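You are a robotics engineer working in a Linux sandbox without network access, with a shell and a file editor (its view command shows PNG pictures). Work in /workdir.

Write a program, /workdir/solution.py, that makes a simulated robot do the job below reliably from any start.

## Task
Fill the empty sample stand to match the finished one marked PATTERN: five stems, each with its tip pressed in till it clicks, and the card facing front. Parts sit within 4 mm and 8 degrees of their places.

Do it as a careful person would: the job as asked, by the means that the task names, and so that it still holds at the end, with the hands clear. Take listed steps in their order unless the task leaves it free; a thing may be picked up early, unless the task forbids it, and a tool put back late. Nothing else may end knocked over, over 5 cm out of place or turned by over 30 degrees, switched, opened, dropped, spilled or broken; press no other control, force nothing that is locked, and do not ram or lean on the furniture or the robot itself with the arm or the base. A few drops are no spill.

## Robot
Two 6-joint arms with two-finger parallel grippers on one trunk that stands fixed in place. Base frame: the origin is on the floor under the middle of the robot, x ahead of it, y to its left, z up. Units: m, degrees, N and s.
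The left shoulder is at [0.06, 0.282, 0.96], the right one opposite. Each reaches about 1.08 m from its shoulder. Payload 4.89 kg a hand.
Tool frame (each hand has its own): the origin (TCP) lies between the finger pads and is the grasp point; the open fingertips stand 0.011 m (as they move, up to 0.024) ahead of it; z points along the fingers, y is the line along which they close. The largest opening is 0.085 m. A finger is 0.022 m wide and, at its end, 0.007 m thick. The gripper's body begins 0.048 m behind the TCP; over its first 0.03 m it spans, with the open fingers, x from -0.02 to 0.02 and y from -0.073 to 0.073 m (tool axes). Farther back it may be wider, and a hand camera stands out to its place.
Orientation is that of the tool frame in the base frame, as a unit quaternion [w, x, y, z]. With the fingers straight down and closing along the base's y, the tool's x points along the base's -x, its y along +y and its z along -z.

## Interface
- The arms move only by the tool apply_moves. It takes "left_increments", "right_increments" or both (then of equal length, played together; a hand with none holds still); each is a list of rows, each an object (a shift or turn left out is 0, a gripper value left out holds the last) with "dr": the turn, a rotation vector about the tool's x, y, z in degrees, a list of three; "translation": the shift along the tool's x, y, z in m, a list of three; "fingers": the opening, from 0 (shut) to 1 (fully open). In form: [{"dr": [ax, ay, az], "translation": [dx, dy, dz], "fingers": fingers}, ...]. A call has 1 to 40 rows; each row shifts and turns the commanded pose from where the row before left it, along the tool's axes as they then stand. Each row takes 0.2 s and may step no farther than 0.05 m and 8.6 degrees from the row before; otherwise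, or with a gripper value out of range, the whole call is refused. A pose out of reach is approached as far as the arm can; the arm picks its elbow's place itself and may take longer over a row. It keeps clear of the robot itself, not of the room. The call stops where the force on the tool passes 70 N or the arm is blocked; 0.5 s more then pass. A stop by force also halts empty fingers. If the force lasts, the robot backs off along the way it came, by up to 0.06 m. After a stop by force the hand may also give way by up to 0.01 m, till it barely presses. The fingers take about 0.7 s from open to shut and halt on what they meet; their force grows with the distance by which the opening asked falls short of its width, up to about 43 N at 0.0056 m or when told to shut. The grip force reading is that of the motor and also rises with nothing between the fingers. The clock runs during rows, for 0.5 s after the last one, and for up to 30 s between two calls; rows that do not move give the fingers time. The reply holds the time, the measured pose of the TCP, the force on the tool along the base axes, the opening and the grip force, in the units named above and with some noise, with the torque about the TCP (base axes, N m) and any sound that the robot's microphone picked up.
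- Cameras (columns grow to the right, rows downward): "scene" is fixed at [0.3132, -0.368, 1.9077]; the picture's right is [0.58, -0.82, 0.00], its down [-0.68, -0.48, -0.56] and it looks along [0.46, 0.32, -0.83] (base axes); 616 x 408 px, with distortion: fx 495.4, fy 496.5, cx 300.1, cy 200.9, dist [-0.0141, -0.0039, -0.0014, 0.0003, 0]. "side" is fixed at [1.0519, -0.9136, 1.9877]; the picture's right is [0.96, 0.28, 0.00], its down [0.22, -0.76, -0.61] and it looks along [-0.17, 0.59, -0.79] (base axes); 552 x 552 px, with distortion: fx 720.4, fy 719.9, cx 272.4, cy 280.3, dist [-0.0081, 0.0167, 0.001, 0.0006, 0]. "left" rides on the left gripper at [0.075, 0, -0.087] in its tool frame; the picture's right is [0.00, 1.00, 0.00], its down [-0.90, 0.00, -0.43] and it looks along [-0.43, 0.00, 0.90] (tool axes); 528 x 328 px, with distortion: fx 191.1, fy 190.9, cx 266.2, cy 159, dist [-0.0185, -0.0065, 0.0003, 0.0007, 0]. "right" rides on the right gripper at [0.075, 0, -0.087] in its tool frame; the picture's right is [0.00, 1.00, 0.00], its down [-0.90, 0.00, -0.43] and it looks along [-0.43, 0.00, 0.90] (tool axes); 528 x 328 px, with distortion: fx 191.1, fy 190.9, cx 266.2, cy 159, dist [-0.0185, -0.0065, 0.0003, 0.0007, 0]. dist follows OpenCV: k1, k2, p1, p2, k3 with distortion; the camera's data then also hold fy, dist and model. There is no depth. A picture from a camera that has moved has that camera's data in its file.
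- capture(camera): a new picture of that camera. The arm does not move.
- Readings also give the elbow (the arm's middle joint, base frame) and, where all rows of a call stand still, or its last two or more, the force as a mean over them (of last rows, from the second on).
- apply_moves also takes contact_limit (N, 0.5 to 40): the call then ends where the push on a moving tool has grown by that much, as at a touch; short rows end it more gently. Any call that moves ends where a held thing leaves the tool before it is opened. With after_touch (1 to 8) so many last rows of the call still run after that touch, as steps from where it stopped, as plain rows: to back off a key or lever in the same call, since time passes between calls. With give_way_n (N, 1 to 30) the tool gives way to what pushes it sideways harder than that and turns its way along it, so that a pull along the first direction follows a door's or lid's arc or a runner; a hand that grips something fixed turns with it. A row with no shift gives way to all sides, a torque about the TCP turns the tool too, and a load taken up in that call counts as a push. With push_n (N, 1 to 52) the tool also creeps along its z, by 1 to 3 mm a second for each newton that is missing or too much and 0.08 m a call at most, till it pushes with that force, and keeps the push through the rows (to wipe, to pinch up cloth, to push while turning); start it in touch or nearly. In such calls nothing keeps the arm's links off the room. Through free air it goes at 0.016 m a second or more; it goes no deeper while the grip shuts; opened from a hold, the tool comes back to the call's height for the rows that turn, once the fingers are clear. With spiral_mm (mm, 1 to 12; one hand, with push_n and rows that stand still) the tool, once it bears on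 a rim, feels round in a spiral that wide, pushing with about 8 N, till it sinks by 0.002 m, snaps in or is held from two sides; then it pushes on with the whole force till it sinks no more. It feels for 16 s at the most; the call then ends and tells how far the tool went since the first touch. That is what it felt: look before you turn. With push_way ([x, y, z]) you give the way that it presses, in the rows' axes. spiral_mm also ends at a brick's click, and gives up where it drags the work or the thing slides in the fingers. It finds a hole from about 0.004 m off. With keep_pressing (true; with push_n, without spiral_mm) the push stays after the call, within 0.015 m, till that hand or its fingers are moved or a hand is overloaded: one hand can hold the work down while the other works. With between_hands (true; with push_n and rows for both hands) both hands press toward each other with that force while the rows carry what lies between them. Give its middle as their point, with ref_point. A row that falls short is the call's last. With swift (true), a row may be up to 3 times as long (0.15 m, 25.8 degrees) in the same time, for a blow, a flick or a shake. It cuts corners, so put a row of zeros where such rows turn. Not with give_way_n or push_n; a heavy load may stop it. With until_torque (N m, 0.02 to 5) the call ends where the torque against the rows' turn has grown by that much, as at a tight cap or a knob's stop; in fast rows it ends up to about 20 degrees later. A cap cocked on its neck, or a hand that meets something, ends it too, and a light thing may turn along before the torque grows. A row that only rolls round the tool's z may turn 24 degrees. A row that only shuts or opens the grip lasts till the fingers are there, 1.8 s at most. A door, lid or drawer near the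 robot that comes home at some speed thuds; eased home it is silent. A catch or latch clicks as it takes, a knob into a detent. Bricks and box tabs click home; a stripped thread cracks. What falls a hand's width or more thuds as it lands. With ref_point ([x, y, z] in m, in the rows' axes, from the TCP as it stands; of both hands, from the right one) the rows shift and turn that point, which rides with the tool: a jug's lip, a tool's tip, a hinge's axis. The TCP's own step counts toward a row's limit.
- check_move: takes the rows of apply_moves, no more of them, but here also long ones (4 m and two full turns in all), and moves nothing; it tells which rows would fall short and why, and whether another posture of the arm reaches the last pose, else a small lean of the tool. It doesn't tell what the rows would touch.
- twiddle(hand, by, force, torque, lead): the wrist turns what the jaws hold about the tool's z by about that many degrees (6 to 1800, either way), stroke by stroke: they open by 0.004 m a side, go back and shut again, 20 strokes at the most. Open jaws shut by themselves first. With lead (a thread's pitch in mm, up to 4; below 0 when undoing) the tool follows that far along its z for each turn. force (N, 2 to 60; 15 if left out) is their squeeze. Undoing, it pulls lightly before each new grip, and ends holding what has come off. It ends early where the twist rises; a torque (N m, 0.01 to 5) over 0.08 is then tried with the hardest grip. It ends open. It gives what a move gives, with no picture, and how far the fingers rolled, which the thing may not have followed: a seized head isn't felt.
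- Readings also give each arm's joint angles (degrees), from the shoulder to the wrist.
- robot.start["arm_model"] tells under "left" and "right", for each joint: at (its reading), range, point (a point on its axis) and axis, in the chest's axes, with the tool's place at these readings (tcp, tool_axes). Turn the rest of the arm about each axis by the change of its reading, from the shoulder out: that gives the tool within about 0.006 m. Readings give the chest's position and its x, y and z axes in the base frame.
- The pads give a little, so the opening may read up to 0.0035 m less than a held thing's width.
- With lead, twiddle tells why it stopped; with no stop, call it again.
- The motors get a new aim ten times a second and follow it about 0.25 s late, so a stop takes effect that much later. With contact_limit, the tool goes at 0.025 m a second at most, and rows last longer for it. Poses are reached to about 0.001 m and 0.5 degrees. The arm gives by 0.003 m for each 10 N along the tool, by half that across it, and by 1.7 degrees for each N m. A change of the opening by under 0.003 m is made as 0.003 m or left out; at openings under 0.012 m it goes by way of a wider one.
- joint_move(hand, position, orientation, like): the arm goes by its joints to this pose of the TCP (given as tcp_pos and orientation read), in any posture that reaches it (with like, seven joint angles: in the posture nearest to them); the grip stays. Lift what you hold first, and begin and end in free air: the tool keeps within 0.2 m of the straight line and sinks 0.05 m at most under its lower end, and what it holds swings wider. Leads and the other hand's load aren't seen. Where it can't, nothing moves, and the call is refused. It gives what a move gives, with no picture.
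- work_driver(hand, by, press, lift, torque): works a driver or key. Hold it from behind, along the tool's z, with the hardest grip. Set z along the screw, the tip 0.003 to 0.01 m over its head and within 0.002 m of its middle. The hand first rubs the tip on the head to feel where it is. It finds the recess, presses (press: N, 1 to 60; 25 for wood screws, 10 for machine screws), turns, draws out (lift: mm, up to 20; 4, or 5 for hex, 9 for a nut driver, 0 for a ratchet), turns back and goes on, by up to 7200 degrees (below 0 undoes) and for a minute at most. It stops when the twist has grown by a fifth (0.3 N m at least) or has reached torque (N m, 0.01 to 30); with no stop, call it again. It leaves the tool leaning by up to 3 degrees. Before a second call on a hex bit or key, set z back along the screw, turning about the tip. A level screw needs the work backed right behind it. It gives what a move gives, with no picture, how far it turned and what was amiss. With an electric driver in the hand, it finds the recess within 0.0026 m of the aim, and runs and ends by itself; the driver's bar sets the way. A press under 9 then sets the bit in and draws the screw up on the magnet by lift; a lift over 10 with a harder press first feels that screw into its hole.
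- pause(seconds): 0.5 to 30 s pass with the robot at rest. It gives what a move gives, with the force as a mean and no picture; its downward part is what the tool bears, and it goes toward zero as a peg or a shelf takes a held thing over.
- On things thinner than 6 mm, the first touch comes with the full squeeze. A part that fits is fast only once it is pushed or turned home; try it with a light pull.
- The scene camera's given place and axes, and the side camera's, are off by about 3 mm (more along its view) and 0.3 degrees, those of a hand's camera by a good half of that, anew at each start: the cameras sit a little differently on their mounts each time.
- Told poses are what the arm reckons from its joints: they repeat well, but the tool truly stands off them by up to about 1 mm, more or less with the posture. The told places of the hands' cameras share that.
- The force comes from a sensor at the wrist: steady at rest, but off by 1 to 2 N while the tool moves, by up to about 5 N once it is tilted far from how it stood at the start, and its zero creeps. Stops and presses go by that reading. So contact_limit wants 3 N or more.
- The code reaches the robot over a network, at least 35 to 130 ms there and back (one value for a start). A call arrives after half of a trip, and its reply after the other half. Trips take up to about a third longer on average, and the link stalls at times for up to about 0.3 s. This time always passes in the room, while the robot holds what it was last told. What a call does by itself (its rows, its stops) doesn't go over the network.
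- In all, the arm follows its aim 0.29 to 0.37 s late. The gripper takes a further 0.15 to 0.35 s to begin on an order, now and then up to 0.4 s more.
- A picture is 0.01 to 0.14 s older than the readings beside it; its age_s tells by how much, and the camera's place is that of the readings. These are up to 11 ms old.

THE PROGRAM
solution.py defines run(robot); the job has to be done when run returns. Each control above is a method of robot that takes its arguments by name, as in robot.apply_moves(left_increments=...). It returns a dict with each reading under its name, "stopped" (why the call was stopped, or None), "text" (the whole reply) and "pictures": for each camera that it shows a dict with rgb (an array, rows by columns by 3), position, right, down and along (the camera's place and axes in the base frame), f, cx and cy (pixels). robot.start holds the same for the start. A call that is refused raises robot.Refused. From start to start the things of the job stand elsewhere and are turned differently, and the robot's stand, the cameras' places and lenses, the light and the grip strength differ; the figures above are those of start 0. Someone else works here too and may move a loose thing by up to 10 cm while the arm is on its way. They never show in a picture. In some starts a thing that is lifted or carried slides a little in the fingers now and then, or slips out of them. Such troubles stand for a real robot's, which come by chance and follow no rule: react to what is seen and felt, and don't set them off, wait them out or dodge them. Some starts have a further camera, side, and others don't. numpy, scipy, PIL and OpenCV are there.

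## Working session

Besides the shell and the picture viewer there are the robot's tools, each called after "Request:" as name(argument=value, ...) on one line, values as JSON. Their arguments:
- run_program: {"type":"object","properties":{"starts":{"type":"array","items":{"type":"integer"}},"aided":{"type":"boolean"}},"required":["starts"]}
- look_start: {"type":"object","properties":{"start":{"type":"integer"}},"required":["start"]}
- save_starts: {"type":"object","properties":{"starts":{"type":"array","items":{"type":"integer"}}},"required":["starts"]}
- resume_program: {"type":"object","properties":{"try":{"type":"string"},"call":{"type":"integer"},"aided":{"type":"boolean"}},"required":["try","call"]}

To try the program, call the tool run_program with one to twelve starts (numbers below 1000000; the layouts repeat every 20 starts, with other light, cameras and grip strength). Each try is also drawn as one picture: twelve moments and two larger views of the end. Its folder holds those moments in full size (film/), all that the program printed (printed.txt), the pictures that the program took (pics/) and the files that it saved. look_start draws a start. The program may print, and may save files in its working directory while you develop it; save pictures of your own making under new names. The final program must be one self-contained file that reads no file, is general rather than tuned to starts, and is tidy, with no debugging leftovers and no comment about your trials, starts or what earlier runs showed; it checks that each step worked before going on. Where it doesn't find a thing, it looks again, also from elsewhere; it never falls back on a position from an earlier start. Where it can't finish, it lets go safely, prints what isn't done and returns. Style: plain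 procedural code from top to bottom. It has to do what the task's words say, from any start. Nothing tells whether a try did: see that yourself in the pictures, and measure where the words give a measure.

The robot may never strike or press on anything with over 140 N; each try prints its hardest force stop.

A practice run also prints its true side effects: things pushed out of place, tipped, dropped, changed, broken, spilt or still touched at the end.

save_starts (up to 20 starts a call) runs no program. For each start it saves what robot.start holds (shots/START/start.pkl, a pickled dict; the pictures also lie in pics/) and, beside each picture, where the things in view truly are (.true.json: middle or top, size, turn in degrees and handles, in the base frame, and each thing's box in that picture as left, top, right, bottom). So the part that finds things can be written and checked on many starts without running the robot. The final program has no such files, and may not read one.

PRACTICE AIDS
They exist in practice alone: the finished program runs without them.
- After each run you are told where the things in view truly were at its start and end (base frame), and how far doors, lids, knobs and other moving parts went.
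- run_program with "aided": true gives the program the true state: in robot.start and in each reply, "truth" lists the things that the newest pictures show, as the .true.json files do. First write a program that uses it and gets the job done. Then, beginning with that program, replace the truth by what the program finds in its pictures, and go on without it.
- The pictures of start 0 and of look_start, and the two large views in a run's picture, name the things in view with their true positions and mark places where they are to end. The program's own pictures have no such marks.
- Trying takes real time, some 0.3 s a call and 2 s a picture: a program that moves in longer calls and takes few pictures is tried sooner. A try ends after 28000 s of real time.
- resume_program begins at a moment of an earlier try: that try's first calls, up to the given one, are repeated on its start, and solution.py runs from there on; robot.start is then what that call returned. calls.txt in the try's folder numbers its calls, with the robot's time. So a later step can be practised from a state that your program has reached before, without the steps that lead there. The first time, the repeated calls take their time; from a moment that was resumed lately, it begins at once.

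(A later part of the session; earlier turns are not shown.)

```bash
cd /workdir; sed -n 1,360p src/p5.py
```

```text
# ---------------------------------------------------------------- looking round

SEEN = 0.24
SURE, FAIR = 1.05, 0.75


def holds(cell, hand):
    return cell.held is not None and cell.held.hand == hand


def look_from(cell, hand, pose, fingers=FULL_OPENING):
    park(cell, OTHER[hand])
    if holds(cell, hand):
        pose, fingers = shifted(pose, 0.07 * UP), None
    travel(cell, hand, within_reach(hand, pose), fingers)
    return take(cell, hand)


def overview(cell, x):
    """Pictures of the whole bench from high up; they serve to calibrate the hands' cameras, too."""
    pics = []
    for hand, ys in (("left", (0.08, 0.3)), ("right", (-0.16, -0.4))):
        pics += [look_from(cell, hand, (np.array([x, y, 0.98]), tool(0, 15))) for y in ys]
        calibrate(cell, hand, pics[-2:])
    return pics


def find_spot(cell, pics, name, spots, near=(0.74, 0), reach=0.55):
    """Find a stand or board by its colours, off the other spots.  If it doesn't show, look again from elsewhere."""
    others = {key: spot for key, spot in spots.items() if key != name}
    cards = [bodies_of(cell, "pattern", others["pattern"])[-1]] if "pattern" in others else []
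    spot, score = best_spot(screened(pics, cards), LOOKS[name], others.values(), near, reach)
    if score < 0.15:
        pics = pics + overview(cell, 0.68)
        spot, score = best_spot(screened(pics, cards), LOOKS[name], others.values(), (0.74, 0), 0.55)
    note("first" if reach > 0.2 else "found", name, spot, score)
    if score < 0.15:
        raise Setback(f"the {name} is nowhere to be seen")
    return spot


def first_look(cell):
    """Find the stands and boards roughly, and choose where to survey them from."""
    cell.spots, cell.stations = {}, []
    pics, spots = overview(cell, (0.58, 0.5, 0.66)[cell.setbacks % 3]), {}
    for name in LOOKS:
        spots[name] = find_spot(cell, pics, name, spots)
    back = max(spots["tip board"][0] + 0.04, spots["pattern"][0] + 0.005) + 0.07
    cell.spots, cell.area = spots, (back - 0.28, back, spots["tip board"][1] - 0.25, spots["pattern"][1] + 0.2)
    for hand, ys in (("left", (spots["pattern"][1] + 0.02, spots["stand"][1] + 0.06)),
                     ("right", spots["tip board"][1] + np.array([0.09, -0.11]))):
        rows = [(back - 0.22, 0.91, 25), (back - 0.1, 0.92, 10 if back > 0.9 else 0)]
        for y, way in zip(ys, (1, -1)):
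            cell.stations += [(hand, (np.array([x, y, z]), tool(0, tilt))) for x, z, tilt in rows[::way]]


def update_spots(cell, pics):
    """Measure the stands and boards.  A board is looked for afresh only while it bears what marks it out."""
    stocked = not cell.sockets or any(name in STEMS and found.nest in range(5) for name, found in cell.parts.items())
    for name, spot in list(cell.spots.items()):
        if {"tip board": cell.card_in == name, "stem board": stocked}.get(name, True):
            spot = find_spot(cell, pics, name, cell.spots, spot, 0.13)
        nearest = sorted(pics, key=lambda pic: np.linalg.norm(pic.eye[:2] - spot[:2] + [0.08, 0]))[:3]
        cell.spots[name], support = fit_spot(cell, nearest, name, spot)
        note("spot", name, cell.spots[name], 0, support)
        if support < 0.3 and not cell.sockets:
            raise Setback(f"the {name} is not where it seemed to be")


def read_pattern(cell, pics):
    """Note which stem and tip stand in which socket; of each kind, four must show clearly."""
    sockets = holes(cell, "pattern", SOCKETS)
    for again in (False, True):
        pics = pics + (look_round(cell, sockets[2] + TIP_SEAT) if again else [])
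        kinds = assign(pics, STEMS, sockets), assign(pics, TIPS, sockets + TIP_SEAT)
        note("pattern", [(name[:3], *found) for kind in kinds for name, found in kind.items()])
        if all(sum(score > SEEN for _, score in kind.values()) >= 4 for kind in kinds):
            cell.sockets = {name: index for kind in kinds for name, (index, _) in kind.items()}
            return
    raise Setback("the pattern can't be made out")


def look_at(cell, target, options, hands=None):
    """A picture of a point from close by, or None if no free hand can get a view of it."""
    options = list(options)
    for hand in hands or hands_for(target):
        pose = None if holds(cell, hand) else viewpoint(cell, hand, target, options)
        if pose:
            return look_from(cell, hand, pose, WATCH_OPENING)
    return None


def look_round(cell, point):
    """Pictures of a point from above and from both sides."""
    above = [(0, 10), (0, -12), (90, 15), (-90, 15), (0, 0), (0, 30), (45, 30), (-45, 30)]
    aside = [[(side * azimuth, slope) for slope in (38, 28) for azimuth in (60, 90, 30, 120, 150, 0)] for side in (1, -1)]
    pics = []
    for lines in (above, *aside):
        lines = [line for line in lines if all(tool(*line)[:, 2] @ unit(point - pic.eye) < 0.92 for pic in pics)]
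        pic = look_at(cell, point, close_views(lines), [pics[0].hand, OTHER[pics[0].hand]] if pics else None)
        pics += [pic] if pic else []
    return pics


def done(cell, name):
    if name == "card":
        return cell.card_in == "stand"
    return at_goal(cell, name) and (name in STEMS or name in cell.pressed)


def lost(cell):
    """The parts whose places are not known.  A tip that is pressed in goes with its stem."""
    return [name for name in RODS if name not in cell.parts and not (cell.held and cell.held.name == name)
            and not (name in cell.pressed and not done(cell, stem_for(cell, name)))]


def remember(cell, name, found):
    cell.parts[name] = found
    for tip in riders(cell, name):
        nest = found.nest if at_goal(cell, name) else None
        cell.parts[tip] = place(found.foot + TIP_SEAT[2] * found.axis, found.axis, nest=nest)


def forget(cell, name):
    for tip in riders(cell, name):
        cell.parts.pop(tip, None)
    return cell.parts.pop(name, None)


def doubt(cell, point):
    """How much it counts against a point that the fingers have shut on nothing there."""
    return 0.2 * sum(np.linalg.norm(point - miss) < 0.015 for miss in cell.misses)


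def inspect(cell, point):
    """Look closely at a point and note the lost parts that are surely there.  Returns the doubtful fits."""
    pics, fits = look_round(cell, point + 0.008 * UP), []
    while pics and lost(cell):
        views = [close_up(pic, point + 0.01 * UP) for pic in screened(pics, known_parts(cell))]
        fits = [(name, identify(cell, views, name, point)) for name in lost(cell)]
        for name, found in fits:
            found.score -= doubt(cell, middle_of(name, found)) + 0.2 * (len(pics) == 1)
        name, found = max(fits, key=lambda entry: entry[1].score)
        note("fits", len(pics), [(key[:3], fitted.score) for key, fitted in fits], name, middle_of(name, found), found.axis, found.nest)
        if found.score < SURE:
            return fits
        remember(cell, name, found)
    return []


def search(cell, pics, records):
    """Look closely at the likeliest places for the lost parts, then at the rear and the front of the bench."""
    front, back, right, left = cell.area
    checked, doubtful = [], []
    for rows in ((), (back - 0.025, front + 0.07)):
        if rows and lost(cell):
            points = grid(rows, np.arange(right + 0.08, left - 0.1, 0.16), [BENCH + 0.02])
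            pics = [look_at(cell, point, close_views([(0, 5), (0, -10), (0, 20)], [0.2]))
                    for point in points[np.argsort(points[:, 1])]]
            pics = [pic for pic in pics if pic]
            records = [scenery(cell, pic) for pic in pics]
        if not (pics and lost(cell)):
            break
        chances = len(lost(cell)) + 3
        ranked = [(score - doubt(cell, point), point) for score, point in suspects(cell, pics, records, lost(cell))]
        note("suspects", [np.r_[score, point[:2]] for score, point in ranked[:6]])
        for score, point in sorted(ranked, key=lambda entry: -entry[0]):
            if chances and lost(cell) and score > 0.3 and all(np.hypot(*(point - other)[:2]) > 0.02 for other in checked):
                chances -= 1
                checked.append(point)
                doubtful += inspect(cell, point)
    for name, found in sorted(doubtful, key=lambda entry: -entry[1].score):
        if name in lost(cell) and found.score > FAIR:
            remember(cell, name, found)


def survey(cell):
    """Look over the bench: where the stands, boards and parts are, and what is in place."""
    if not cell.sockets:
        first_look(cell)
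    pics = [look_from(cell, *station) for station in cell.stations]
    update_spots(cell, pics)
    if not cell.sockets:
        measure_area(cell, pics)
        read_pattern(cell, pics)
        for names in (STEMS, TIPS):
            feet = nests(cell, next(iter(names)))[:5]
            cell.parts.update({name: place(feet[nest], nest=nest) for name, (nest, _) in assign(pics, names, feet).items()})
    shows = {name: card_shows(pics, card_pose(name, cell.spots[name]))[0] for name in ("tip board", "stand")}
    note("card", list(shows.values()))
    cell.card_in = max(shows, key=shows.get) if max(shows.values()) > 0.05 and not cell.held else None
    standing = {name: in_nest(cell, pics, name, found.nest) for name, found in cell.parts.items() if found.nest is not None}
    note("standing", [(name[:3], found.score) for name, found in standing.items()])
    cell.parts = {name: found for name, found in {**cell.parts, **standing}.items() if found.score > SEEN}
    if not cell.held:
        cell.records = cell.records or screened([scenery(cell, pic) for pic in pics], known_parts(cell), 4)
        cell.news = list(map(novelty, screened(pics, known_parts(cell)), cell.records))
        search(cell, pics, cell.records)
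        if not lost(cell):
            cell.records = screened(pics, known_parts(cell), 4)


# ---------------------------------------------------------------- picking up

def sight_part(cell, pic, name):
    """Measure a part's place in a picture taken from close over it.  Returns how far it was off."""
    old, middle = cell.parts[name], middle_of(name, cell.parts[name])
    line = middle + np.outer(np.arange(0.012, 0.12, 0.002), unit(pic.eye - middle))
    if old.nest is None and distance(line, standing_things(cell, [name, *riders(cell, name)])).min() < 0.002:
        return 0.0
    forget(cell, name)
    view = close_up(pic, middle)
    if old.nest is None:
        found = settle([view], name, old)
        seen = found.score > FAIR - 0.1
    else:
        steps = grid(span(0.004, 0.001), span(0.006, 0.00025), [0])
        shifts = steps @ turn(UP, bearing(old.foot - pic.eye)).T
        scores = match([pic], name, old.foot + shifts, UP)
        edges = agreement([view], rod_bodies(name, old.foot, UP), shifts)
        best = np.argmax(scores / 3 + edges - abs(steps) @ [80, 10, 0])
        found = place(old.foot + shifts[best], UP, scores[best] + edges[best], old.nest)
        seen = found.score > 0.42
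    note("sight", name, found.score, (found.foot - old.foot) * 1000)
    draw("sight", [pic], lambda pic: rod_bodies(name, found.foot, found.axis), found.foot)
    if not seen:
        cell.misses.append(middle_of(name, old))
        raise Setback(f"the {name} is no longer where it was")
    remember(cell, name, found)
    return np.linalg.norm(found.foot - old.foot) + 0.02 * np.linalg.norm(found.axis - old.axis)


def sight_card(cell, pic):
    old = cell.spots[cell.card_in]
    spot, support = fit_spot(cell, [pic], cell.card_in, old, 0.005)
    note("sight card", support, spot - old)
    if support < 0.35:
        raise Setback("the card is no longer where it was")
    cell.spots[cell.card_in] = spot
    return np.linalg.norm(spot[:2] - old[:2])


def hover(cell, plan):
    """Bring the open hand over the place where it is to grip."""
    prisms, shape = obstacles(cell), hand_points(HOVER_OPENING)
    poses = [within_reach(plan.hand, shifted(plan.pose, high * UP)) for high in (0.04, 0.06, 0.08, 0.1, 0.12)]
    park(cell, OTHER[plan.hand])
    pose = next((pose for pose in poses if clearance(plan.hand, pose, shape, prisms) > 0.008), poses[-1])
    if not travel(cell, plan.hand, pose, max(HOVER_OPENING, plan.width)):
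        raise Setback(f"the {plan.hand} hand fell short of its goal")


def approach(cell, name, planner):
    """Hover over a thing and look at it till its place is certain.  Returns the plan for gripping it."""
    plan, certain = planner(cell, name), False
    cell.tries[name] += plan is not None
    for _ in range(4):
        if plan is None:
            return None
        hover(cell, plan)
        if certain:
            return plan
        pic = take(cell, plan.hand)
        certain = (sight_card(cell, pic) if name == "card" else sight_part(cell, pic, name)) < 0.004
        old, plan = plan, planner(cell, name)
        if (plan and plan.hand == old.hand and np.linalg.norm(plan.pose[0] - old.pose[0]) < 0.012
                and np.trace(plan.pose[1].T @ old.pose[1]) > 2.93):
            return plan
    raise Setback(f"the {name} could not be made out clearly")


def feel_down(cell, hand, drop):
    """Lower the hand gently.  Returns True if it touched something on the way."""
    return move(cell, hand, shifted(cell.aim[hand], -drop * UP), step=0.002, touch=3.5)


def rise(cell, hand, by):
    move(cell, hand, shifted(cell.aim[hand], by * UP), step=0.005, rest=3)


def grasp(cell, name, plan):
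    """Go down round a thing and shut the fingers.  Returns the force reading of the free hand."""
    hand = plan.hand
    high = shifted(plan.pose, (cell.aim[hand][0][2] - plan.pose[0][2]) * UP)
    move(cell, hand, within_reach(hand, high), fingers=plan.width, rest=3)
    free = load(cell, hand)
    down = [within_reach(hand, pose) for pose in poses_between(hand, high, shifted(plan.pose, 0.008 * UP), 0.01)]
    touched = move(cell, hand, *down, step=0.005, touch=6) or feel_down(cell, hand, 0.008 + 0.004 * plan.endwise)
    short = measured(cell, hand)[0][2] - plan.pose[0][2]
    note("pick", name, hand, touched, short * 1000)
    found = forget(cell, name)
    cell.pressed.discard(name)
    if touched or plan.endwise:
        rise(cell, hand, 0.0012 if touched else 0.0035)
    width = set_fingers(cell, hand, 0) if short < 0.003 else 0
    note("width", width * 1000)
    if not EMPTY < width < plan.width - 0.005:
        cell.misses += [middle_of(name, found)] if found else []
        set_fingers(cell, hand, plan.width)
        raise Setback(f"the fingers did not get hold of the {name}")
    cell.held = SimpleNamespace(name=name, hand=hand, grip=plan.grip, planned=plan.grip)
    return free


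def pick(cell, name, plan):
    free = grasp(cell, name, plan)
    if name == "card":
        cell.card_in = None
    for step, risen in ((0.009, 0.009), (0.007, 0.016), (0.009, 0.025)):
        rise(cell, plan.hand, step)
        note("lift", load(cell, plan.hand) - free, opening(cell, plan.hand) * 1000)
        if name in TIPS and load(cell, plan.hand) < free - 2.1:
            rise(cell, plan.hand, 0.0005 - risen)
            release(cell)
            raise Setback(f"the {name} sticks in its board")


# ---------------------------------------------------------------- putting down

def release(cell):
    hand, cell.held = cell.held.hand, None
    set_fingers(cell, hand, max(opening(cell, hand) + 0.012, 0.022))


def set_down(cell, upright=False):
    """Put the held thing on the bench, and see how it comes to rest."""
    name, hand, (pose, point) = cell.held.name, cell.held.hand, plan_lay(cell, upright)
    park(cell, OTHER[hand])
    travel(cell, hand, shifted(pose, 0.05 * UP), prisms=obstacles(cell))
    feel_down(cell, hand, 0.058)
    rise(cell, hand, 0.0007 if upright else 0.001)
    release(cell)
    rise(cell, hand, 0.02)
    cell.patches.append(point)
    found = dict(inspect(cell, point)).get(name)
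    if found and found.score > FAIR:
        remember(cell, name, found)


def nudged(pose, numbers):
    return pose[0] + numbers[:3], turn(numbers[3:6]) @ pose[1]


def sight_goal(cell, pics, turned):
    """Measure the held thing's goal in the two hands' pictures.

    Returns it, and the shift that brings the watching camera into register with the holder's."""
    name = cell.held.name
    if name in TIPS:
        stem, steps = stem_for(cell, name), span(0.005, 0.001)
        seat, axes = goal_of(cell, name, turned)
        shifts = grid(steps, steps, [0])
        colours = np.mean([match([pic], stem, seat - TIP_SEAT + shifts, UP) for pic in pics], 0)
        best = np.argmax(colours + edge_scores(pics, rod_bodies(stem, seat - TIP_SEAT, UP), shifts))
        goal, score, spread = (seat + shifts[best], axes), colours[best], (0.5, 0.5, 0.01)
        bodies = rod_bodies(stem, goal[0] - TIP_SEAT, UP)
    else:
        base = cell.card_to if name == "card" else "stand"
```

```bash
cd /workdir; sed -n 361,700p src/p5.py; cat src/dev.py; cat mk.sh; cat ok.py; cat nt.sh
```

```text
        cell.spots[base], score = fit_spot(cell, pics, base, cell.spots[base], 0.004)
        goal, spread = goal_of(cell, name, turned), (0.2, 0.2, 0.5)
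        bodies = bodies_of(cell, base, cell.spots[base])
        if name in STEMS:
            bodies = [holes(cell, "stand", lathe((18.8, 9.9), at=SOCKETS[cell.sockets[stem], :2] * 1000))
                      for stem in STEMS if not done(cell, stem) and abs(cell.sockets[stem] - cell.sockets[name]) < 2]
    bodies = [local(goal, body) for body in bodies]

    def model(numbers, pic):
        return [carry(nudged(goal, numbers), body) + numbers[6:] * (pic is pics[1]) for body in bodies]

    numbers, support = fit(pics, model, np.zeros(9), (0.002, 0.002, 0.001, *spread, 0.001, 0.001, 0.001),
                           (3, 2, 1.5, 1.5), 0.04)
    note("goal", name, score, support, numbers[:3] * 1000, numbers[3:6], numbers[6:] * 1000)
    draw("goal", pics, lambda pic: model(numbers, pic), goal[0])
    if score < 0.15:
        raise Setback(f"the place for the {name} is no longer where it was")
    return (goal[0] + numbers[:3], turn(UP, numbers[5]) @ goal[1]), numbers[6:]


def sight_held(cell, own, others):
    """Measure the held thing's pose in the hand.  Returns how far that moves its foot.

    own are the holding hand's pictures, others the changes that the watching hand sees."""
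    name, planned, pads_centre = cell.held.name, cell.held.planned, np.array([0, 0, 0.019])
    steps = span(0.016, 0.0016) if name == "card" else span(0.009, 0.001)
    shifts, trials = grid(steps, [0], steps), []
    for angle in span(24, 4 if name == "card" else 8):
        swung = turn([0, 1, 0], angle)
        trial = pads_centre + swung @ (planned[0] - pads_centre), swung @ planned[1]
        scores = -0.012 * abs(angle) - 0.25 * ((shifts / steps[-1]) ** 2).sum(1)
        for views, weight in ((own, 1), (others, 0.5)):
            for view in views:
                pose, moves = compose(view.holder, trial), shifts @ view.holder[1].T
                scores += weight * edge_scores([view], [carry(pose, body) for body in SHAPES[name]], moves) / len(views)
                if views is others and name == "card":
                    scores += 2 * card_shows([view], pose, moves) / len(views)
                elif views is others:
                    scores += 0.6 * np.tanh(cover_scores(view, name, pose, moves) / (40 if name in TIPS else 200)) / len(views)
        trials.append((scores.max(), angle, shifted(trial, shifts[scores.argmax()])))
    score, angle, trial = max(trials)
    if score < (0.7 if name in STEMS else 0.35):
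        note("held", name, score)
        raise Setback(f"the {name} no longer shows between the fingers as it was taken")

    def grip_for(numbers):
        return compose(trial, (numbers[:3], turn(numbers[3:])))

    def model(numbers, view):
        return [carry(compose(view.holder, grip_for(numbers)), body) for body in SHAPES[name]]

    spread = (0.001, 0.001, 0.001, 2, 0.1, 0.1) if name == "card" else (0.001, 0.001, 0.001, 4, 2, 0.01)
    numbers, support = fit(own + others, model, np.zeros(6), spread, (2.5, 2, 1.5, 1.5))
    old, cell.held.grip = cell.held.grip, grip_for(numbers)
    note("held", name, score, angle, support, local(planned, cell.held.grip[0]) * 1000,
         Rotation.from_matrix(planned[1].T @ cell.held.grip[1]).as_rotvec(degrees=True))
    draw("held", [own[-1], others[-1]], lambda view: model(numbers, view), carry(own[-1].holder, cell.held.grip[0]))
    return np.linalg.norm(cell.held.grip[0] - old[0])


def over_goal(cell, goal, gap):
    """The hand's pose that holds the thing so far above the mouth of its goal."""
    return compose(shifted(goal, (depth_of(cell.held.name) + gap) * UP), inverse(cell.held.grip))


def hold_over(cell, goal, gap):
    name, hand, pose = cell.held.name, cell.held.hand, over_goal(cell, goal, gap)
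    if clearance(hand, pose, hand_points(0.01), obstacles(cell, partners(cell, name)), 0) < 0:
        raise Setback(f"the {name} has turned too far in the fingers")
    move(cell, hand, within_reach(hand, shifted(pose, 0.004 * UP)), pose, step=0.015, rest=2)


def line_up(cell, turned):
    """Measure the goal while the hand is raised, then the held thing as it comes down.  Returns the goal."""
    name, hand = cell.held.name, cell.held.hand
    first, empty = take(cell, hand), take(cell, OTHER[hand])
    goal, register = sight_goal(cell, [first, empty], turned)
    first.holder = empty.holder = first.pose
    own, others = [first], []
    if name == "card":
        sight_held(cell, own, [empty])
    stem = rod_bodies(stem_for(cell, name), goal[0] - TIP_SEAT, UP) if name in TIPS else []
    for gap in (0.016, 0.008, 0.012, 0.008):
        hold_over(cell, goal, gap)
        near, far = take(cell, hand), take(cell, OTHER[hand])
        near.holder = far.holder = near.pose
        far.eye = far.eye - register
        side = np.sign(local(near.pose, far.eye)[1])
        finger = [body for body in finger_bodies(near.pose, opening(cell, hand))
                  if side * local(near.pose, body)[:, 1].mean() > -0.002]
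        own += screened([near], stem)
        others += screened([far if name == "card" else changes(far, empty)], stem + finger)
        if sight_held(cell, own, others) < 0.0006 and len(others) > 1:
            break
    return goal


def above_goal(cell, goal):
    """How far the held thing still is above its goal."""
    return compose(measured(cell, cell.held.hand), cell.held.grip)[0][2] - goal[0][2]


def feel_round(cell, hand):
    """Let the held thing feel round for its hole under a light push."""
    cell.reading = cell.robot.apply_moves(**{hand + "_increments": [{}, {}]}, push_n=5, spiral_mm=4,
                                          push_way=(-UP @ cell.aim[hand][1]).tolist())
    cell.aim[hand] = measured(cell, hand)
    move(cell, hand)


def lower_in(cell, goal):
    """Lower the held stem or card.  Tells whether it went "in", stood on the "rim" or met "air"."""
    hand = cell.held.hand
    touched = feel_down(cell, hand, above_goal(cell, goal) + 0.006)
    note("lower", touched, above_goal(cell, goal) * 1000)
    if touched and cell.held.name in STEMS and above_goal(cell, goal) > 0.0055:
        before = measured(cell, hand)[0]
        feel_round(cell, hand)
        note("spiral", cell.reading["stopped"], above_goal(cell, goal) * 1000, (measured(cell, hand)[0] - before) * 1000)
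    return "air" if not touched else "in" if above_goal(cell, goal) < 0.0055 else "rim"


def press_down(cell, free):
    """Press the held tip a small step down.  Returns how hard it pushes."""
    hand = cell.held.hand
    move(cell, hand, shifted(cell.aim[hand], -0.0012 * UP), rest=2)
    return load(cell, hand) - free


def press_home(cell, goal, free):
    """Press on a tip that is in its bore till it clicks; where it binds, rock it about the bore's mouth.

    Returns False if it has lost its footing.  Only a tip that has clicked counts as pressed."""
    name, hand = cell.held.name, cell.held.hand
    mouth, lowest = goal[0] + depth_of(name) * UP, above_goal(cell, goal) - 0.007
    across = unit(cell.aim[hand][1][:, 1] * [1, 1, 0])
    along = np.cross(across, UP)
    for rock in (6 * across, -12 * across, 6 * (across + along), -12 * along, 6 * along):
        push = load(cell, hand) - free
        while not cell.clicked and push < 14 and above_goal(cell, goal) > lowest:
            push = press_down(cell, free)
            note("press", push, above_goal(cell, goal) * 1000, cell.clicked)
        if cell.clicked or push < 5:
            break
        position, axes = cell.aim[hand]
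        move(cell, hand, *((mouth + turn(rock, part) @ (position - mouth), turn(rock, part) @ axes)
                           for part in (1 / 3, 2 / 3, 1)), rest=2)
        note("rock", rock, load(cell, hand) - free, above_goal(cell, goal) * 1000, cell.clicked)
    if cell.clicked:
        cell.pressed.add(name)
    rise(cell, hand, max(0.0006 * push - 0.001, 0.001))
    return cell.clicked or push > 5


def press_in(cell, goal):
    """Press the held tip down in small steps.  Tells whether it went "in", stood on the "rim" or met "air".

    A shank that has found the bore sinks as the push grows; one that stands on the rim does not
    sink, and one that slides off the rim loses its push."""
    hand, met, cell.clicked = cell.held.hand, None, False
    free = load(cell, hand)
    feel_down(cell, hand, max(above_goal(cell, goal) - 0.005, 0))
    for _ in range(24):
        push, left = press_down(cell, free), above_goal(cell, goal)
        note("press", push, left * 1000, cell.clicked)
        if met is None and push > 2:
            met = left
        if cell.clicked or (left < -0.002 if met is None else push > 8 or met - left > 0.007):
            break
    if not cell.clicked and (met is None or met < 0.0016 or push < 5):
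        return "air"
    if not cell.clicked and met - left < 0.0012:
        return "rim"
    return "in" if press_home(cell, goal, free) else "air"


def feel_for(cell, goal):
    """Try the likeliest places round the goal in turn.  Returns True once the held thing is in."""
    name, hand = cell.held.name, cell.held.hand
    offsets = grid(span(0.0072, 0.0004), span(0.004, 0.0004), [0])
    apart = np.linalg.norm(offsets[:, None] - offsets, axis=-1)
    belief = (1 + ((offsets / [0.002, 0.0012, 1]) ** 2).sum(1)) ** -2.0
    for _ in range(6):
        best = np.argmax((apart < 0.001) @ belief)
        hold_over(cell, shifted(goal, goal[1] @ offsets[best]), 0.004)
        note("peck", offsets[best, :2] * 1000)
        outcome = press_in(cell, goal) if name in TIPS else lower_in(cell, goal)
        if outcome == "in":
            return True
        belief[apart[best] < (0.0037 if outcome == "air" else 0.001)] *= 0.03
        rise(cell, hand, depth_of(name) + 0.007 - min(above_goal(cell, goal), depth_of(name)))
    return False


def leave_in(cell, goal):
    """Let go of the held thing at its goal."""
    name = cell.held.name
    release(cell)
    if name == "card":
        cell.card_in = cell.card_to
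    else:
        nest = 5 + cell.sockets[name]
        remember(cell, name, place(goal[0] + PROUD * (name in TIPS and name not in cell.pressed), nest=nest))
    if name in TIPS and name not in cell.pressed:
        raise Setback(f"the {name} has not clicked")


def put(cell):
    name, hand = cell.held.name, cell.held.hand
    plan = plan_put(cell, name, hand, cell.held.grip)
    if plan is None:
        raise Setback(f"the {name} can't be brought to its place as it is held")
    turned, view = plan
    park(cell, OTHER[hand])
    route = {} if name == "card" else {"aside": -0.07 * heading(cell.spots["stand"][2]), "prisms": obstacles(cell)}
    if not travel(cell, hand, over_goal(cell, goal_of(cell, name, turned), RAISED), **route):
        raise Setback(f"the {hand} hand fell short of its goal")
    travel(cell, OTHER[hand], view, WATCH_OPENING)
    for _ in range(2):
        goal = line_up(cell, turned)
        if feel_for(cell, goal):
            leave_in(cell, goal)
            park(cell, OTHER[hand])
            return
        hold_over(cell, goal, RAISED)
    raise Setback(f"the {name} would not go in")


# ---------------------------------------------------------------- the job

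MOST_TRIES = 9


def strayed(cell, name):
    """Whether a part lies on the stand."""
    return (name in cell.parts and name not in cell.pressed and lies(cell.parts[name])
            and distance(middle_of(name, cell.parts[name])[None] * [1, 1, 0],
                         [prism(cell.spots["stand"], *STAND_BOXES[0])])[0] < 0.005)


def unfinished(cell):
    """What is still to do, in order: what is loose on the stand, stems, tips, card."""
    order = sorted(RODS, key=lambda name: (not at_goal(cell, name), not strayed(cell, name), name in TIPS,
                                           cell.sockets.get(name, 0)))
    return [name for name in [*order, "card"] if not done(cell, name)]


def ready(cell, name):
    if name == "card":
        return cell.card_in == "tip board"
    return name in cell.parts and (name in STEMS or done(cell, stem_for(cell, name)))


def make_room(cell, name):
    """Stand the stems that hem in a part on the bench."""
    for stem in in_the_way(cell, name):
        plan = approach(cell, stem, plan_pick)
        if plan:
            cell.tries[name] += 0.5
            pick(cell, stem, plan)
            set_down(cell, upright=True)
            inspect(cell, middle_of(name, forget(cell, name)) - 0.005 * UP)
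        if name not in cell.parts:
            raise Setback(f"the {name} is no longer where it was")


def fit_in(cell, name):
    """Bring a thing to its place, or else to a handier place on the bench."""
    plan = approach(cell, name, plan_pick) if ready(cell, name) else None
    if plan and name in TIPS and at_goal(cell, name):
        free, cell.clicked = grasp(cell, name, plan), False
        press_home(cell, goal_of(cell, name), free)
        leave_in(cell, goal_of(cell, name))
    elif plan:
        pick(cell, name, plan)
        put(cell)
    elif name in RODS and (strayed(cell, name) or ready(cell, name) and lies(cell.parts[name])):
        if strayed(cell, name):
            make_room(cell, name)
        plan = approach(cell, name, plan_rescue)
        if plan:
            pick(cell, name, plan)
            set_down(cell)


def work(cell, stuck):
    """Take on the first thing that can be done; the card waits for the rest unless the job is stuck.

    Returns False if there was nothing."""
    left, before = unfinished(cell), dict(cell.tries)
    for name in sorted(left, key=lambda name: (name == "card", cell.tries[name] > 3)):
        if cell.tries[name] < MOST_TRIES and (name != "card" or stuck or len(left) == 1):
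            fit_in(cell, name)
        if cell.tries != before:
            return True
    return False


def withdraw(cell):
    for hand in sorted(SIDE, key=lambda hand: -cell.aim[hand][0][2]):
        park(cell, hand)


def retry_card(cell):
    """Try the stand again with the held card; every other time, give it back to its board for a new grip."""
    cell.tries["card"] += 1
    cell.card_to = "tip board" if cell.tries["card"] % 2 else "stand"
    put(cell)


def run(robot):
    cell = SimpleNamespace(robot=robot, reading=robot.start, aim={}, mounts={}, lens_shift={}, white={}, held=None,
                           clicked=False, setbacks=0, area=(0.70, 0.77, -0.45, 0.45), spots={}, parts={},
                           sockets={}, stations=[], records=[], news=[], misses=[], patches=[], pressed=set(), card_in="tip board",
                           card_to="stand", tries=dict.fromkeys([*RODS, "card"], 0))
    for hand in SIDE:
        pose, raw = measured(cell, hand), robot.start["pictures"][hand]
        cell.aim[hand], cell.lens_shift[hand], cell.white[hand] = pose, np.zeros(3), np.float32([200] * 3)
        cell.mounts[hand] = local(pose, raw["position"]), np.array([raw["right"], raw["down"], raw["along"]]) @ pose[1]
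    idle = 0
    for rounds_left in range(40, 0, -1):
        try:
            if cell.held and (cell.held.name in RODS or cell.tries["card"] >= MOST_TRIES or rounds_left < 5):
                set_down(cell, upright=cell.held.name == "card")
            withdraw(cell)
            survey(cell)
            if cell.held:
                retry_card(cell)
            elif not unfinished(cell) or idle == 3 or rounds_left < 5:
                withdraw(cell)
                break
            idle, cell.card_to = idle + 1, "stand"
            while work(cell, stuck=idle > 1):
                idle = 0
        except (Setback, robot.Refused) as trouble:
            idle, cell.setbacks = 0, cell.setbacks + 1
            print("Setback:", trouble)
            note("SETBACK", trouble)
    print("Not done: " + ", ".join(unfinished(cell)) if unfinished(cell) else "The stand matches the pattern.")


# ================= development wrapper
import sys,pickle,time,traceback
NOTES=[]; SKETCH=[]
def _f(x):
    if isinstance(x,(float,np.floating)): return '%.3f'%x if abs(x)<1 else '%.1f'%x
    if isinstance(x,(list,tuple,np.ndarray)): return '['+' '.join(_f(v) for v in x)+']'
    return str(x)
def note(*a): NOTES.append('%d '%(len(REC.log)-1)+' '.join(_f(x) for x in a))
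_note=note
def note(*a):
    _note(*a)
    if a[0]=='SETBACK' and sum('SETBACK' in n for n in NOTES)>=SETBACKS: raise Enough
def draw(tag,pics,model,at): pass
LIMIT=1100; SETBACKS=12; DROP=0; CARDDROP=0
def slim(d):
    if not isinstance(d,dict): return d
    return {**d,'text':d.get('text','')[-300:],'pictures':{c:{k:v for k,v in p.items() if k!='rgb'} for c,p in (d.get('pictures') or {}).items()}}
class Enough(BaseException): pass
class Rec:
    Refused=None
    def __init__(s,r):
        s.r=r; s.Refused=r.Refused; s.log=[]; s.truth={}; s.held=None; s.dropped=[]; s.rng=np.random.default_rng(int(r.start["pictures"]["left"]["rgb"].sum())); s.start=s.strip(r.start); s.log.append(('start',{},r.start))
    def strip(s,d):
        t=d.get('truth')
        if t:
            for x in (t.get('things') if isinstance(t,dict) else t): s.truth[x['name']]=x
        return {k:v for k,v in d.items() if k!='truth'}
    def call(s,n,k):
        if type(s.r).__name__=='Fake' or n!='apply_moves' or not(DROP or CARDDROP): return getattr(s.r,n)(**k)
        held=sys._getframe(2).f_locals['cell'].held; key=[a for a in k if a.endswith('increments')][0]
        if held is not s.held:
            s.held=held; s.wait=-1
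            if held and s.rng.random()<(CARDDROP if held.name=='card' else DROP)*0.5**s.dropped.count(held.name): s.wait=s.rng.choice([1,3,4,4,4,4,4,5,6,7])
        if held and key.startswith(held.hand) and len(k)==1 and not any('fingers' in r for r in k[key]):
            s.wait-=1
            if s.wait==-1:
                s.dropped.append(held.name); note('INJECT',held.name); m=s.rng.integers(1,len(k[key])+1)
                d=s.r.apply_moves(**{key:k[key][:m]+[{'fingers':0.3}]+[{}]*(2 if m<36 else 0)} if m<40 else {key:[{'fingers':0.3}]})
                d=s.r.apply_moves(**{key:[{'fingers':0},{}]}); return {**d,'stopped':'injected'}
        return s.r.apply_moves(**k)
    def __getattr__(s,n):
        def f(**k):
            if len(s.log)>LIMIT: raise Enough
            try: d=s.call(n,k)
            except s.Refused as e:
                s.log.append((n,k,str(e))); raise
            s.log.append((n,k,d))
            if d.get('heard') and d['heard']!='snap': note('HEARD',d['heard'])
            return s.strip(d)
        return f
_run=run
def run(robot):
    global REC
    REC=Rec(robot); t=time.time(); c=time.process_time()
    try: _run(REC)
    except Enough: pass
    except Exception: note(traceback.format_exc()); raise
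    finally:
        note('END real',time.time()-t,'cpu',time.process_time()-c,'sim',[d['time_s'] for n,k,d in REC.log if isinstance(d,dict) and 'time_s' in d][-1])
        if type(robot).__name__!='Fake': pickle.dump([(n,k,slim(d)) for n,k,d in REC.log],open('log.pkl','wb')); open('notes.txt','w').write('\n'.join(NOTES)+'\n')
cd /workdir; cat src/p1.py src/p2.py src/p3.py src/p4.py src/p5.py src/dev.py > solution.py; python3 -c "import ast;ast.parse(open(\"solution.py\").read())"; wc -l solution.py
# end state of aided runs against the pattern
from rp import *
PAIRS=[('pink sample stem','mascara brush',.824),('white sample stem','silicone tip',.821),('blue sample stem','large flocked tip',.822),('gold sample stem','steel ball tip',.819),('green sample stem','lip brush',.824)]
for d in sorted(glob.glob(f'runs/{sys.argv[1]}_start*')):
    if not os.path.exists(d+'/log.pkl'): print(d,'no log'); continue
    L=pickle.load(open(d+'/log.pkl','rb')); T={}; F={}
    for n,k,r in L:
        if isinstance(r,dict):
            for a,t in things(r).items(): T[a]=t; F.setdefault(a,t)
    s=T['empty sample stand']; a=np.radians(s['yaw']+90); R=np.array([[np.cos(a),-np.sin(a)],[np.sin(a),np.cos(a)]]); bad=[]; worst=0; tilt=0
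    def chk(n,xy,z):
        global worst,tilt
        t=T[n]; e=np.r_[np.array(t['centre'][:2])-s['centre'][:2]-R@xy,t['centre'][2]-z]*1000; worst=max(worst,np.linalg.norm(e)); tilt=max(tilt,t['tilt'])
        if np.linalg.norm(e[:2])>3.5 or abs(e[2])>1.5 or t['tilt']>7: bad.append((n,e.round(0),t['tilt']))
    for i,(st,tp,z) in enumerate(PAIRS):
        chk(st,[-.014,.042*(2-i)],.785); chk(tp,[-.014,.042*(2-i)],z)
    chk('header card',[.022,0],.813)
    mv=['%s %d'%(n,np.linalg.norm(np.subtract(T[n]['centre'],F[n]['centre']))*1000) for n in('empty sample stand','tip board','stem board','pattern stand') if np.linalg.norm(np.subtract(T[n]['centre'],F[n]['centre']))>0.006]
    N=open(d+'/notes.txt').read(); print(d[5:],'BAD' if bad else 'ok ',len(L),'worst %.1f tilt %d'%(worst,tilt),bad or '',mv or '',[l.split('SETBACK the ')[-1][:28] for l in N.split('\n') if 'SETBACK' in l],'pecks',N.count(' peck '),'rocks',N.count(' rock '))
# nt.sh start [from] [to]: notes with press lines folded
d=$(dirname $(ls runs/*_start$1/notes.txt | tail -1))
awk -v a=${2:-0} -v b=${3:-9999} '$1>=a && $1<=b { if ($2=="press") {printf "%s/%s%s ", $3,$4,($5=="True"?"!":""); p=1} else { if(p) print ""; p=0; print substr($0,1,190)} }' $d/notes.txt
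```

```bash
cd /workdir; sh nt.sh 260 470 700; cat t86.py; cat tt.py; cat t76.py
```

```text
471 peck [-1.6 -0.400]
4.2/5.6 6.3/5.5 8.0/5.5 9.6/5.4 
478 peck [0.000 1.2]
3.5/5.0 4.4/4.8 5.7/4.4 6.1/3.3 7.1/2.9 9.0/2.4 9.9/2.1 7.4/-0.434! 
492 sight card 0.660 [0.000 -0.001 0.596]
495 pick card right False 0.500
496 width 2.0
497 lift -1.0 2.0
498 lift 0.000 2.0
499 lift -0.900 2.0
503 goal card 0.519 0.920 [-0.029 -0.087 -0.926] [0.088 0.027 0.089] [0.496 -1.4 -2.9]
503 held card 1.7 0 0.668 [-0.454 0.551 -1.8] [-0.042 0.109 0.051]
506 held card 1.5 0 0.728 [-1.3 2.5 1.3] [-0.201 0.579 0.090]
509 held card 1.4 0 0.741 [-1.5 2.4 1.4] [-0.186 0.669 0.104]
510 peck [0.000 0.000]
511 lower True 13.7
513 peck [1.6 -0.400]
514 lower True 13.9
516 peck [-1.6 -0.400]
517 lower True 14.7
519 peck [0.000 1.2]
520 lower True 14.0
522 peck [0.000 -1.6]
523 lower True 14.0
525 peck [-2.0 1.2]
526 lower True 14.5
530 goal card 0.556 0.945 [-0.021 -0.081 -0.814] [0.083 0.028 0.077] [0.299 -1.2 -3.0]
530 held card 1.6 0 0.658 [-0.569 0.572 -1.7] [0.070 0.069 0.093]
533 held card 1.5 0 0.712 [-1.3 2.4 1.6] [-0.329 0.557 0.110]
536 held card 1.4 0 0.752 [-1.6 2.2 1.7] [-0.322 0.704 0.126]
537 peck [0.000 0.000]
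538 lower True 14.0
540 peck [1.6 -0.400]
541 lower True 14.2
543 peck [-1.6 -0.400]
544 lower True 14.3
546 peck [0.000 1.2]
547 lower True 15.2
549 peck [0.000 -1.6]
550 lower True 14.4
552 peck [-2.0 1.2]
553 lower True 14.0
555 SETBACK the card would not go in
574 found pattern [0.911 0.191 0.000] 1.9
574 spot pattern [0.915 0.187 1.2] 0 0.711
574 found stand [0.852 -0.114 6.0] 0.554
574 spot stand [0.858 -0.108 7.1] 0 0.862
574 spot tip board [0.867 -0.383 1.3] 0 0.616
574 spot stem board [0.751 0.156 -4.2] 0 0.944
574 card [0.006 0.005]
574 standing [[pin 0.634] [whi 0.589] [blu 0.710] [gol 0.509] [gre 0.513] [mas 0.435] [sil 0.643] [flo 0.487] [ste 0.510] [lip 0.557]]
578 goal card 0.531 0.966 [0.033 0.036 -0.373] [-0.147 0.058 0.058] [-0.648 1.1 -2.3]
578 held card 1.6 0 0.640 [-0.541 2.6 -2.1] [-0.115 0.028 0.099]
581 held card 1.5 0 0.592 [-0.551 -0.587 0.754] [-0.082 0.027 0.145]
584 held card 1.4 0 0.678 [-1.7 0.032 1.2] [-0.635 0.692 0.174]
587 held card 1.4 0 0.706 [-1.6 0.136 1.3] [-0.729 0.710 0.128]
588 peck [0.000 0.000]
589 lower True 13.8
591 peck [1.6 -0.400]
592 lower True 14.3
594 peck [-1.6 -0.400]
595 lower True 13.9
597 peck [0.000 1.2]
598 lower True 2.7
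618 found pattern [0.911 0.191 0.000] 1.9
618 spot pattern [0.915 0.187 1.2] 0 0.671
618 found stand [0.856 -0.114 9.0] 0.552
618 spot stand [0.860 -0.109 7.4] 0 0.701
618 spot tip board [0.866 -0.383 1.4] 0 0.564
618 spot stem board [0.751 0.156 -4.2] 0 0.940
618 card [0.005 0.357]
618 standing [[pin 0.647] [whi 0.646] [blu 0.708] [gol 0.575] [gre 0.590] [mas 0.494] [sil 0.723] [flo 0.737] [ste 0.492] [lip 0.657]]
619 END real 669.2 cpu 73.9 sim 1247.3
from rp import *
for d in sorted(glob.glob('runs/03[4-9]_start*')):
    if not os.path.exists(d+'/log.pkl'): continue
    L=pickle.load(open(d+'/log.pkl','rb')); N=[l.split() for l in open(d+'/notes.txt')]
    hc=[int(l[0]) for l in N if l[1:3]==['held','card']]
    if not hc: continue
    low=[l for l in N if len(l)>2 and l[1]=='lower' and int(l[0])>hc[-1]]
    if not low: continue
    i=int([l for l in low if float(l[3])<5.5][0][0]) if any(float(l[3])<5.5 for l in low) else None
    if not i: continue
    pk=[l for l in N if len(l)>2 and l[1]=='peck' and int(l[0])<i][-1]
    h=[k for k in L[i][1] if 'incre' in k][0].split('_')[0]
    T={}; o=[]
    for j,(n,k,r) in enumerate(L):
        if isinstance(r,dict): T.update(things(r))
        if j in(i-1,i,i+1,i+2,i+3,len(L)-1):
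            s,c=T['empty sample stand'],T['header card']; a=np.radians(s['yaw']+90); u=np.array([np.cos(a),np.sin(a)])
            o.append('%.1f/%d/%.1f'%((np.array(c['centre'][:2])-s['centre'][:2])@u*1000-22,c['tilt'],c['centre'][2]*1000-813))
    f=np.array(L[i][2][h+'_ft_force'])-L[i-1][2][h+'_ft_force']
    print(d[-3:],pk[2:],'f %.1f %.1f'%(f[:2]@u,f[2]),o)
# truth of one thing along calls: tt.py start from to name hand
from rp import *
from scipy.spatial.transform import Rotation as R
s,a,b,name,h=sys.argv[1:6]; L=pickle.load(open(folder(s)+'/log.pkl','rb'))
for i in range(int(a),int(b)+1):
    n,k,r=L[i]
    if not isinstance(r,dict) or h+'_orientation' not in r: continue
    t=[v for kk,v in things(r).items() if kk.startswith(name) or kk.startswith('large '+name)]
    w,x,y,z=r[h+'_orientation']; M=R.from_quat([x,y,z,w]).as_matrix(); p=np.array(r[h+'_tcp_pos'])
    print(i,n[:5],''.join(kk[0] for kk in k),len(next(iter(k.values()))),p,'z',M[:,2].round(2),'o %.1f'%(r[h+'_opening']*1000),np.array(r[h+'_ft_force']),r.get('heard') or '',*[(np.array(v['centre']),v['tilt'],((np.array(v['centre'])-p)@M*1000).round(0)) for v in t[:1]],str(r.get('stopped') or '')[:40])
# natural slips and person's moves over all logged runs
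from rp import *
NAMES={v:k for k,v in TN.items()}; import re
for d in sorted(glob.glob('runs/0[2-9]*_start*')):
    if not os.path.exists(d+'/notes.txt') or not os.path.exists(d+'/log.pkl'): continue
    N=open(d+'/notes.txt').read().split('\n')
    ev=[(int(l.split()[0]),re.search('the (.*) slipped',l)[1],'INJECT' in N[j-1] or 'INJECT' in N[j-2]) for j,l in enumerate(N) if 'slipped' in l]
    if not ev: continue
    try: L=pickle.load(open(d+'/log.pkl','rb'))
    except Exception: continue
    for i,n,inj in ev:
        def at(j):
            t=things(L[j][2]).get(TN.get(n,n)); return np.array(t['centre']) if t else None
        b=next((at(j) for j in range(i-1,0,-1) if at(j) is not None),None); e=[at(j) for j in range(i,min(i+19,len(L))) if at(j) is not None]
        if not e or b is None: continue
        h=[k for k in L[i][1] if 'incr' in k][0].split('_')[0]; r=L[i][2]; p=np.array(r[h+'_tcp_pos']); row=re.search(r'row (\d+)',str(r.get('stopped')))
        print(d[5:8],d[-3:],i,n[:9].ljust(9),'INJ' if inj else 'nat','row',row and row[1],'/',len(L[i][1][h+'_increments']),'tcp',p,'from',b,'end',e[-1],'roll %d'%(1000*np.hypot(*(e[-1]-p)[:2])),'FLOOR'*int(e[-1][2]<0.7))
```

```bash
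cd /workdir; sh nt.sh 267 200 245; sh nt.sh 260 300 335; cat rp.py
```

```text
200 goal mascara brush 0.392 0.680 [1.1 -0.369 0.722] [-0.025 -0.007 -0.000] [-1.6 0.580 -0.926]
203 held mascara brush 1.6 0 0.505 [-3.7 0.817 2.5] [2.9 1.5 -0.000]
206 held mascara brush 1.6 0 0.523 [-3.8 0.392 2.5] [2.5 1.5 -0.000]
207 peck [0.000 0.000]
2.4/4.9 3.5/4.4 5.1/4.3 6.4/3.9 6.1/2.9 7.9/2.4 8.3/2.3 6.5/-0.932! 
221 sight silicone tip 1.5 [0.458 1.5 -0.000]
224 pick silicone tip right False -0.221
225 width 10.4
226 lift -0.700 10.4
227 lift -0.600 10.4
228 lift -0.200 10.4
228 level 105.0
229 HEARD thud
229 SETBACK the silicone tip slipped out of the fingers
301 held silicone tip 1.7 0 0.666 [-0.620 -0.053 -0.046] [-0.562 -2.3 -0.000]
304 held silicone tip 1.7 0 0.593 [-0.631 0.074 -1.3] [1.1 -1.5 -0.000]
307 held silicone tip 1.7 0 0.608 [-0.650 0.079 -1.4] [1.3 -1.5 -0.000]
308 peck [0.000 0.000]
1.5/4.8 2.8/3.8 4.0/3.4 5.6/2.7 6.2/2.4 6.3/1.8 8.1/1.1 9.3/0.674 7.8/-1.9! 
323 sight flocked tip 0.748 [-0.007 0.500 0.000]
326 pick flocked tip right False 0.444
327 width 9.6
328 lift -3.2 9.6
330 SETBACK the flocked tip sticks in its board
"""replay a logged run offline"""
from dv import *
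import os,sys
np.set_printoptions(precision=3,suppress=True,linewidth=200)
def folder(s):
    return s if isinstance(s,str) and '_' in s and os.path.isdir(s) else os.path.dirname(sorted(glob.glob(f'runs/*_start{s}/notes.txt'))[-1])
def loadlog(s):
    d=folder(s); L=pickle.load(open(d+'/log.pkl','rb'))
    fs=[f for f in sorted(glob.glob(d+'/pics/*.png'),key=lambda f:int(os.path.basename(f).split('_')[0])) if not os.path.basename(f).startswith('000_')]
    i=0
    for n,k,r in L:
        if not isinstance(r,dict): continue
        for c,p in r['pictures'].items():
            if n=='start': f=d+f'/pics/000_{c}.png'
            else: f=fs[i]; i+=1; assert c in f,(f,c)
            p['rgb']=cv2.imread(f)[...,::-1].copy(); p['file']=f
    return L
class Stop(BaseException): pass
class Fake:
    replay=1
    class Refused(Exception): pass
    def __init__(s,L,upto=1e9): s.L=L; s.i=0; s.start=L[0][2]; s.upto=upto
    def __getattr__(s,n):
        def f(**k):
            s.i+=1
            if s.i>=min(len(s.L),s.upto) or s.L[s.i][0]!=n or set(s.L[s.i][1])!=set(k): print('replay stops at',s.i); raise Stop
            if isinstance(s.L[s.i][2],str): raise s.Refused(s.L[s.i][2])
            return s.L[s.i][2]
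        return f
def replay(s,upto=1e9,code=None,patch=None):
    G={}; exec(compile(code or open(folder(s)+'/solution.py').read(),'sol','exec'),G); G['LIMIT']=1e9; S=G['SKETCH']
    def dr(tag,pics,model,at):
        for p in pics:
            im=draw(G,p,model(p),scale=4); big=cv2.resize(p.mask,None,fx=4,fy=4,interpolation=cv2.INTER_NEAREST)
            im[...,2]=np.where(big>0.5,im[...,2],np.maximum(im[...,2],70))
            S.append((len(G['REC'].log)-1,tag,crop(G,p,im,at+0.008*G['UP'],40,4)))
    G['draw']=dr
    if patch: patch(G)
    try: G['run'](Fake(loadlog(s),upto))
    except Stop: pass
    return G
def show(G,sel=lambda i,t:True,cols=4,n=16):
    S=[x for x in G['SKETCH'] if sel(x[0],x[1])][:n]
    sheet([x[2][::-1,::-1] for x in S],cols,'v/a.png',1,['%d %s'%x[:2] for x in S])
```

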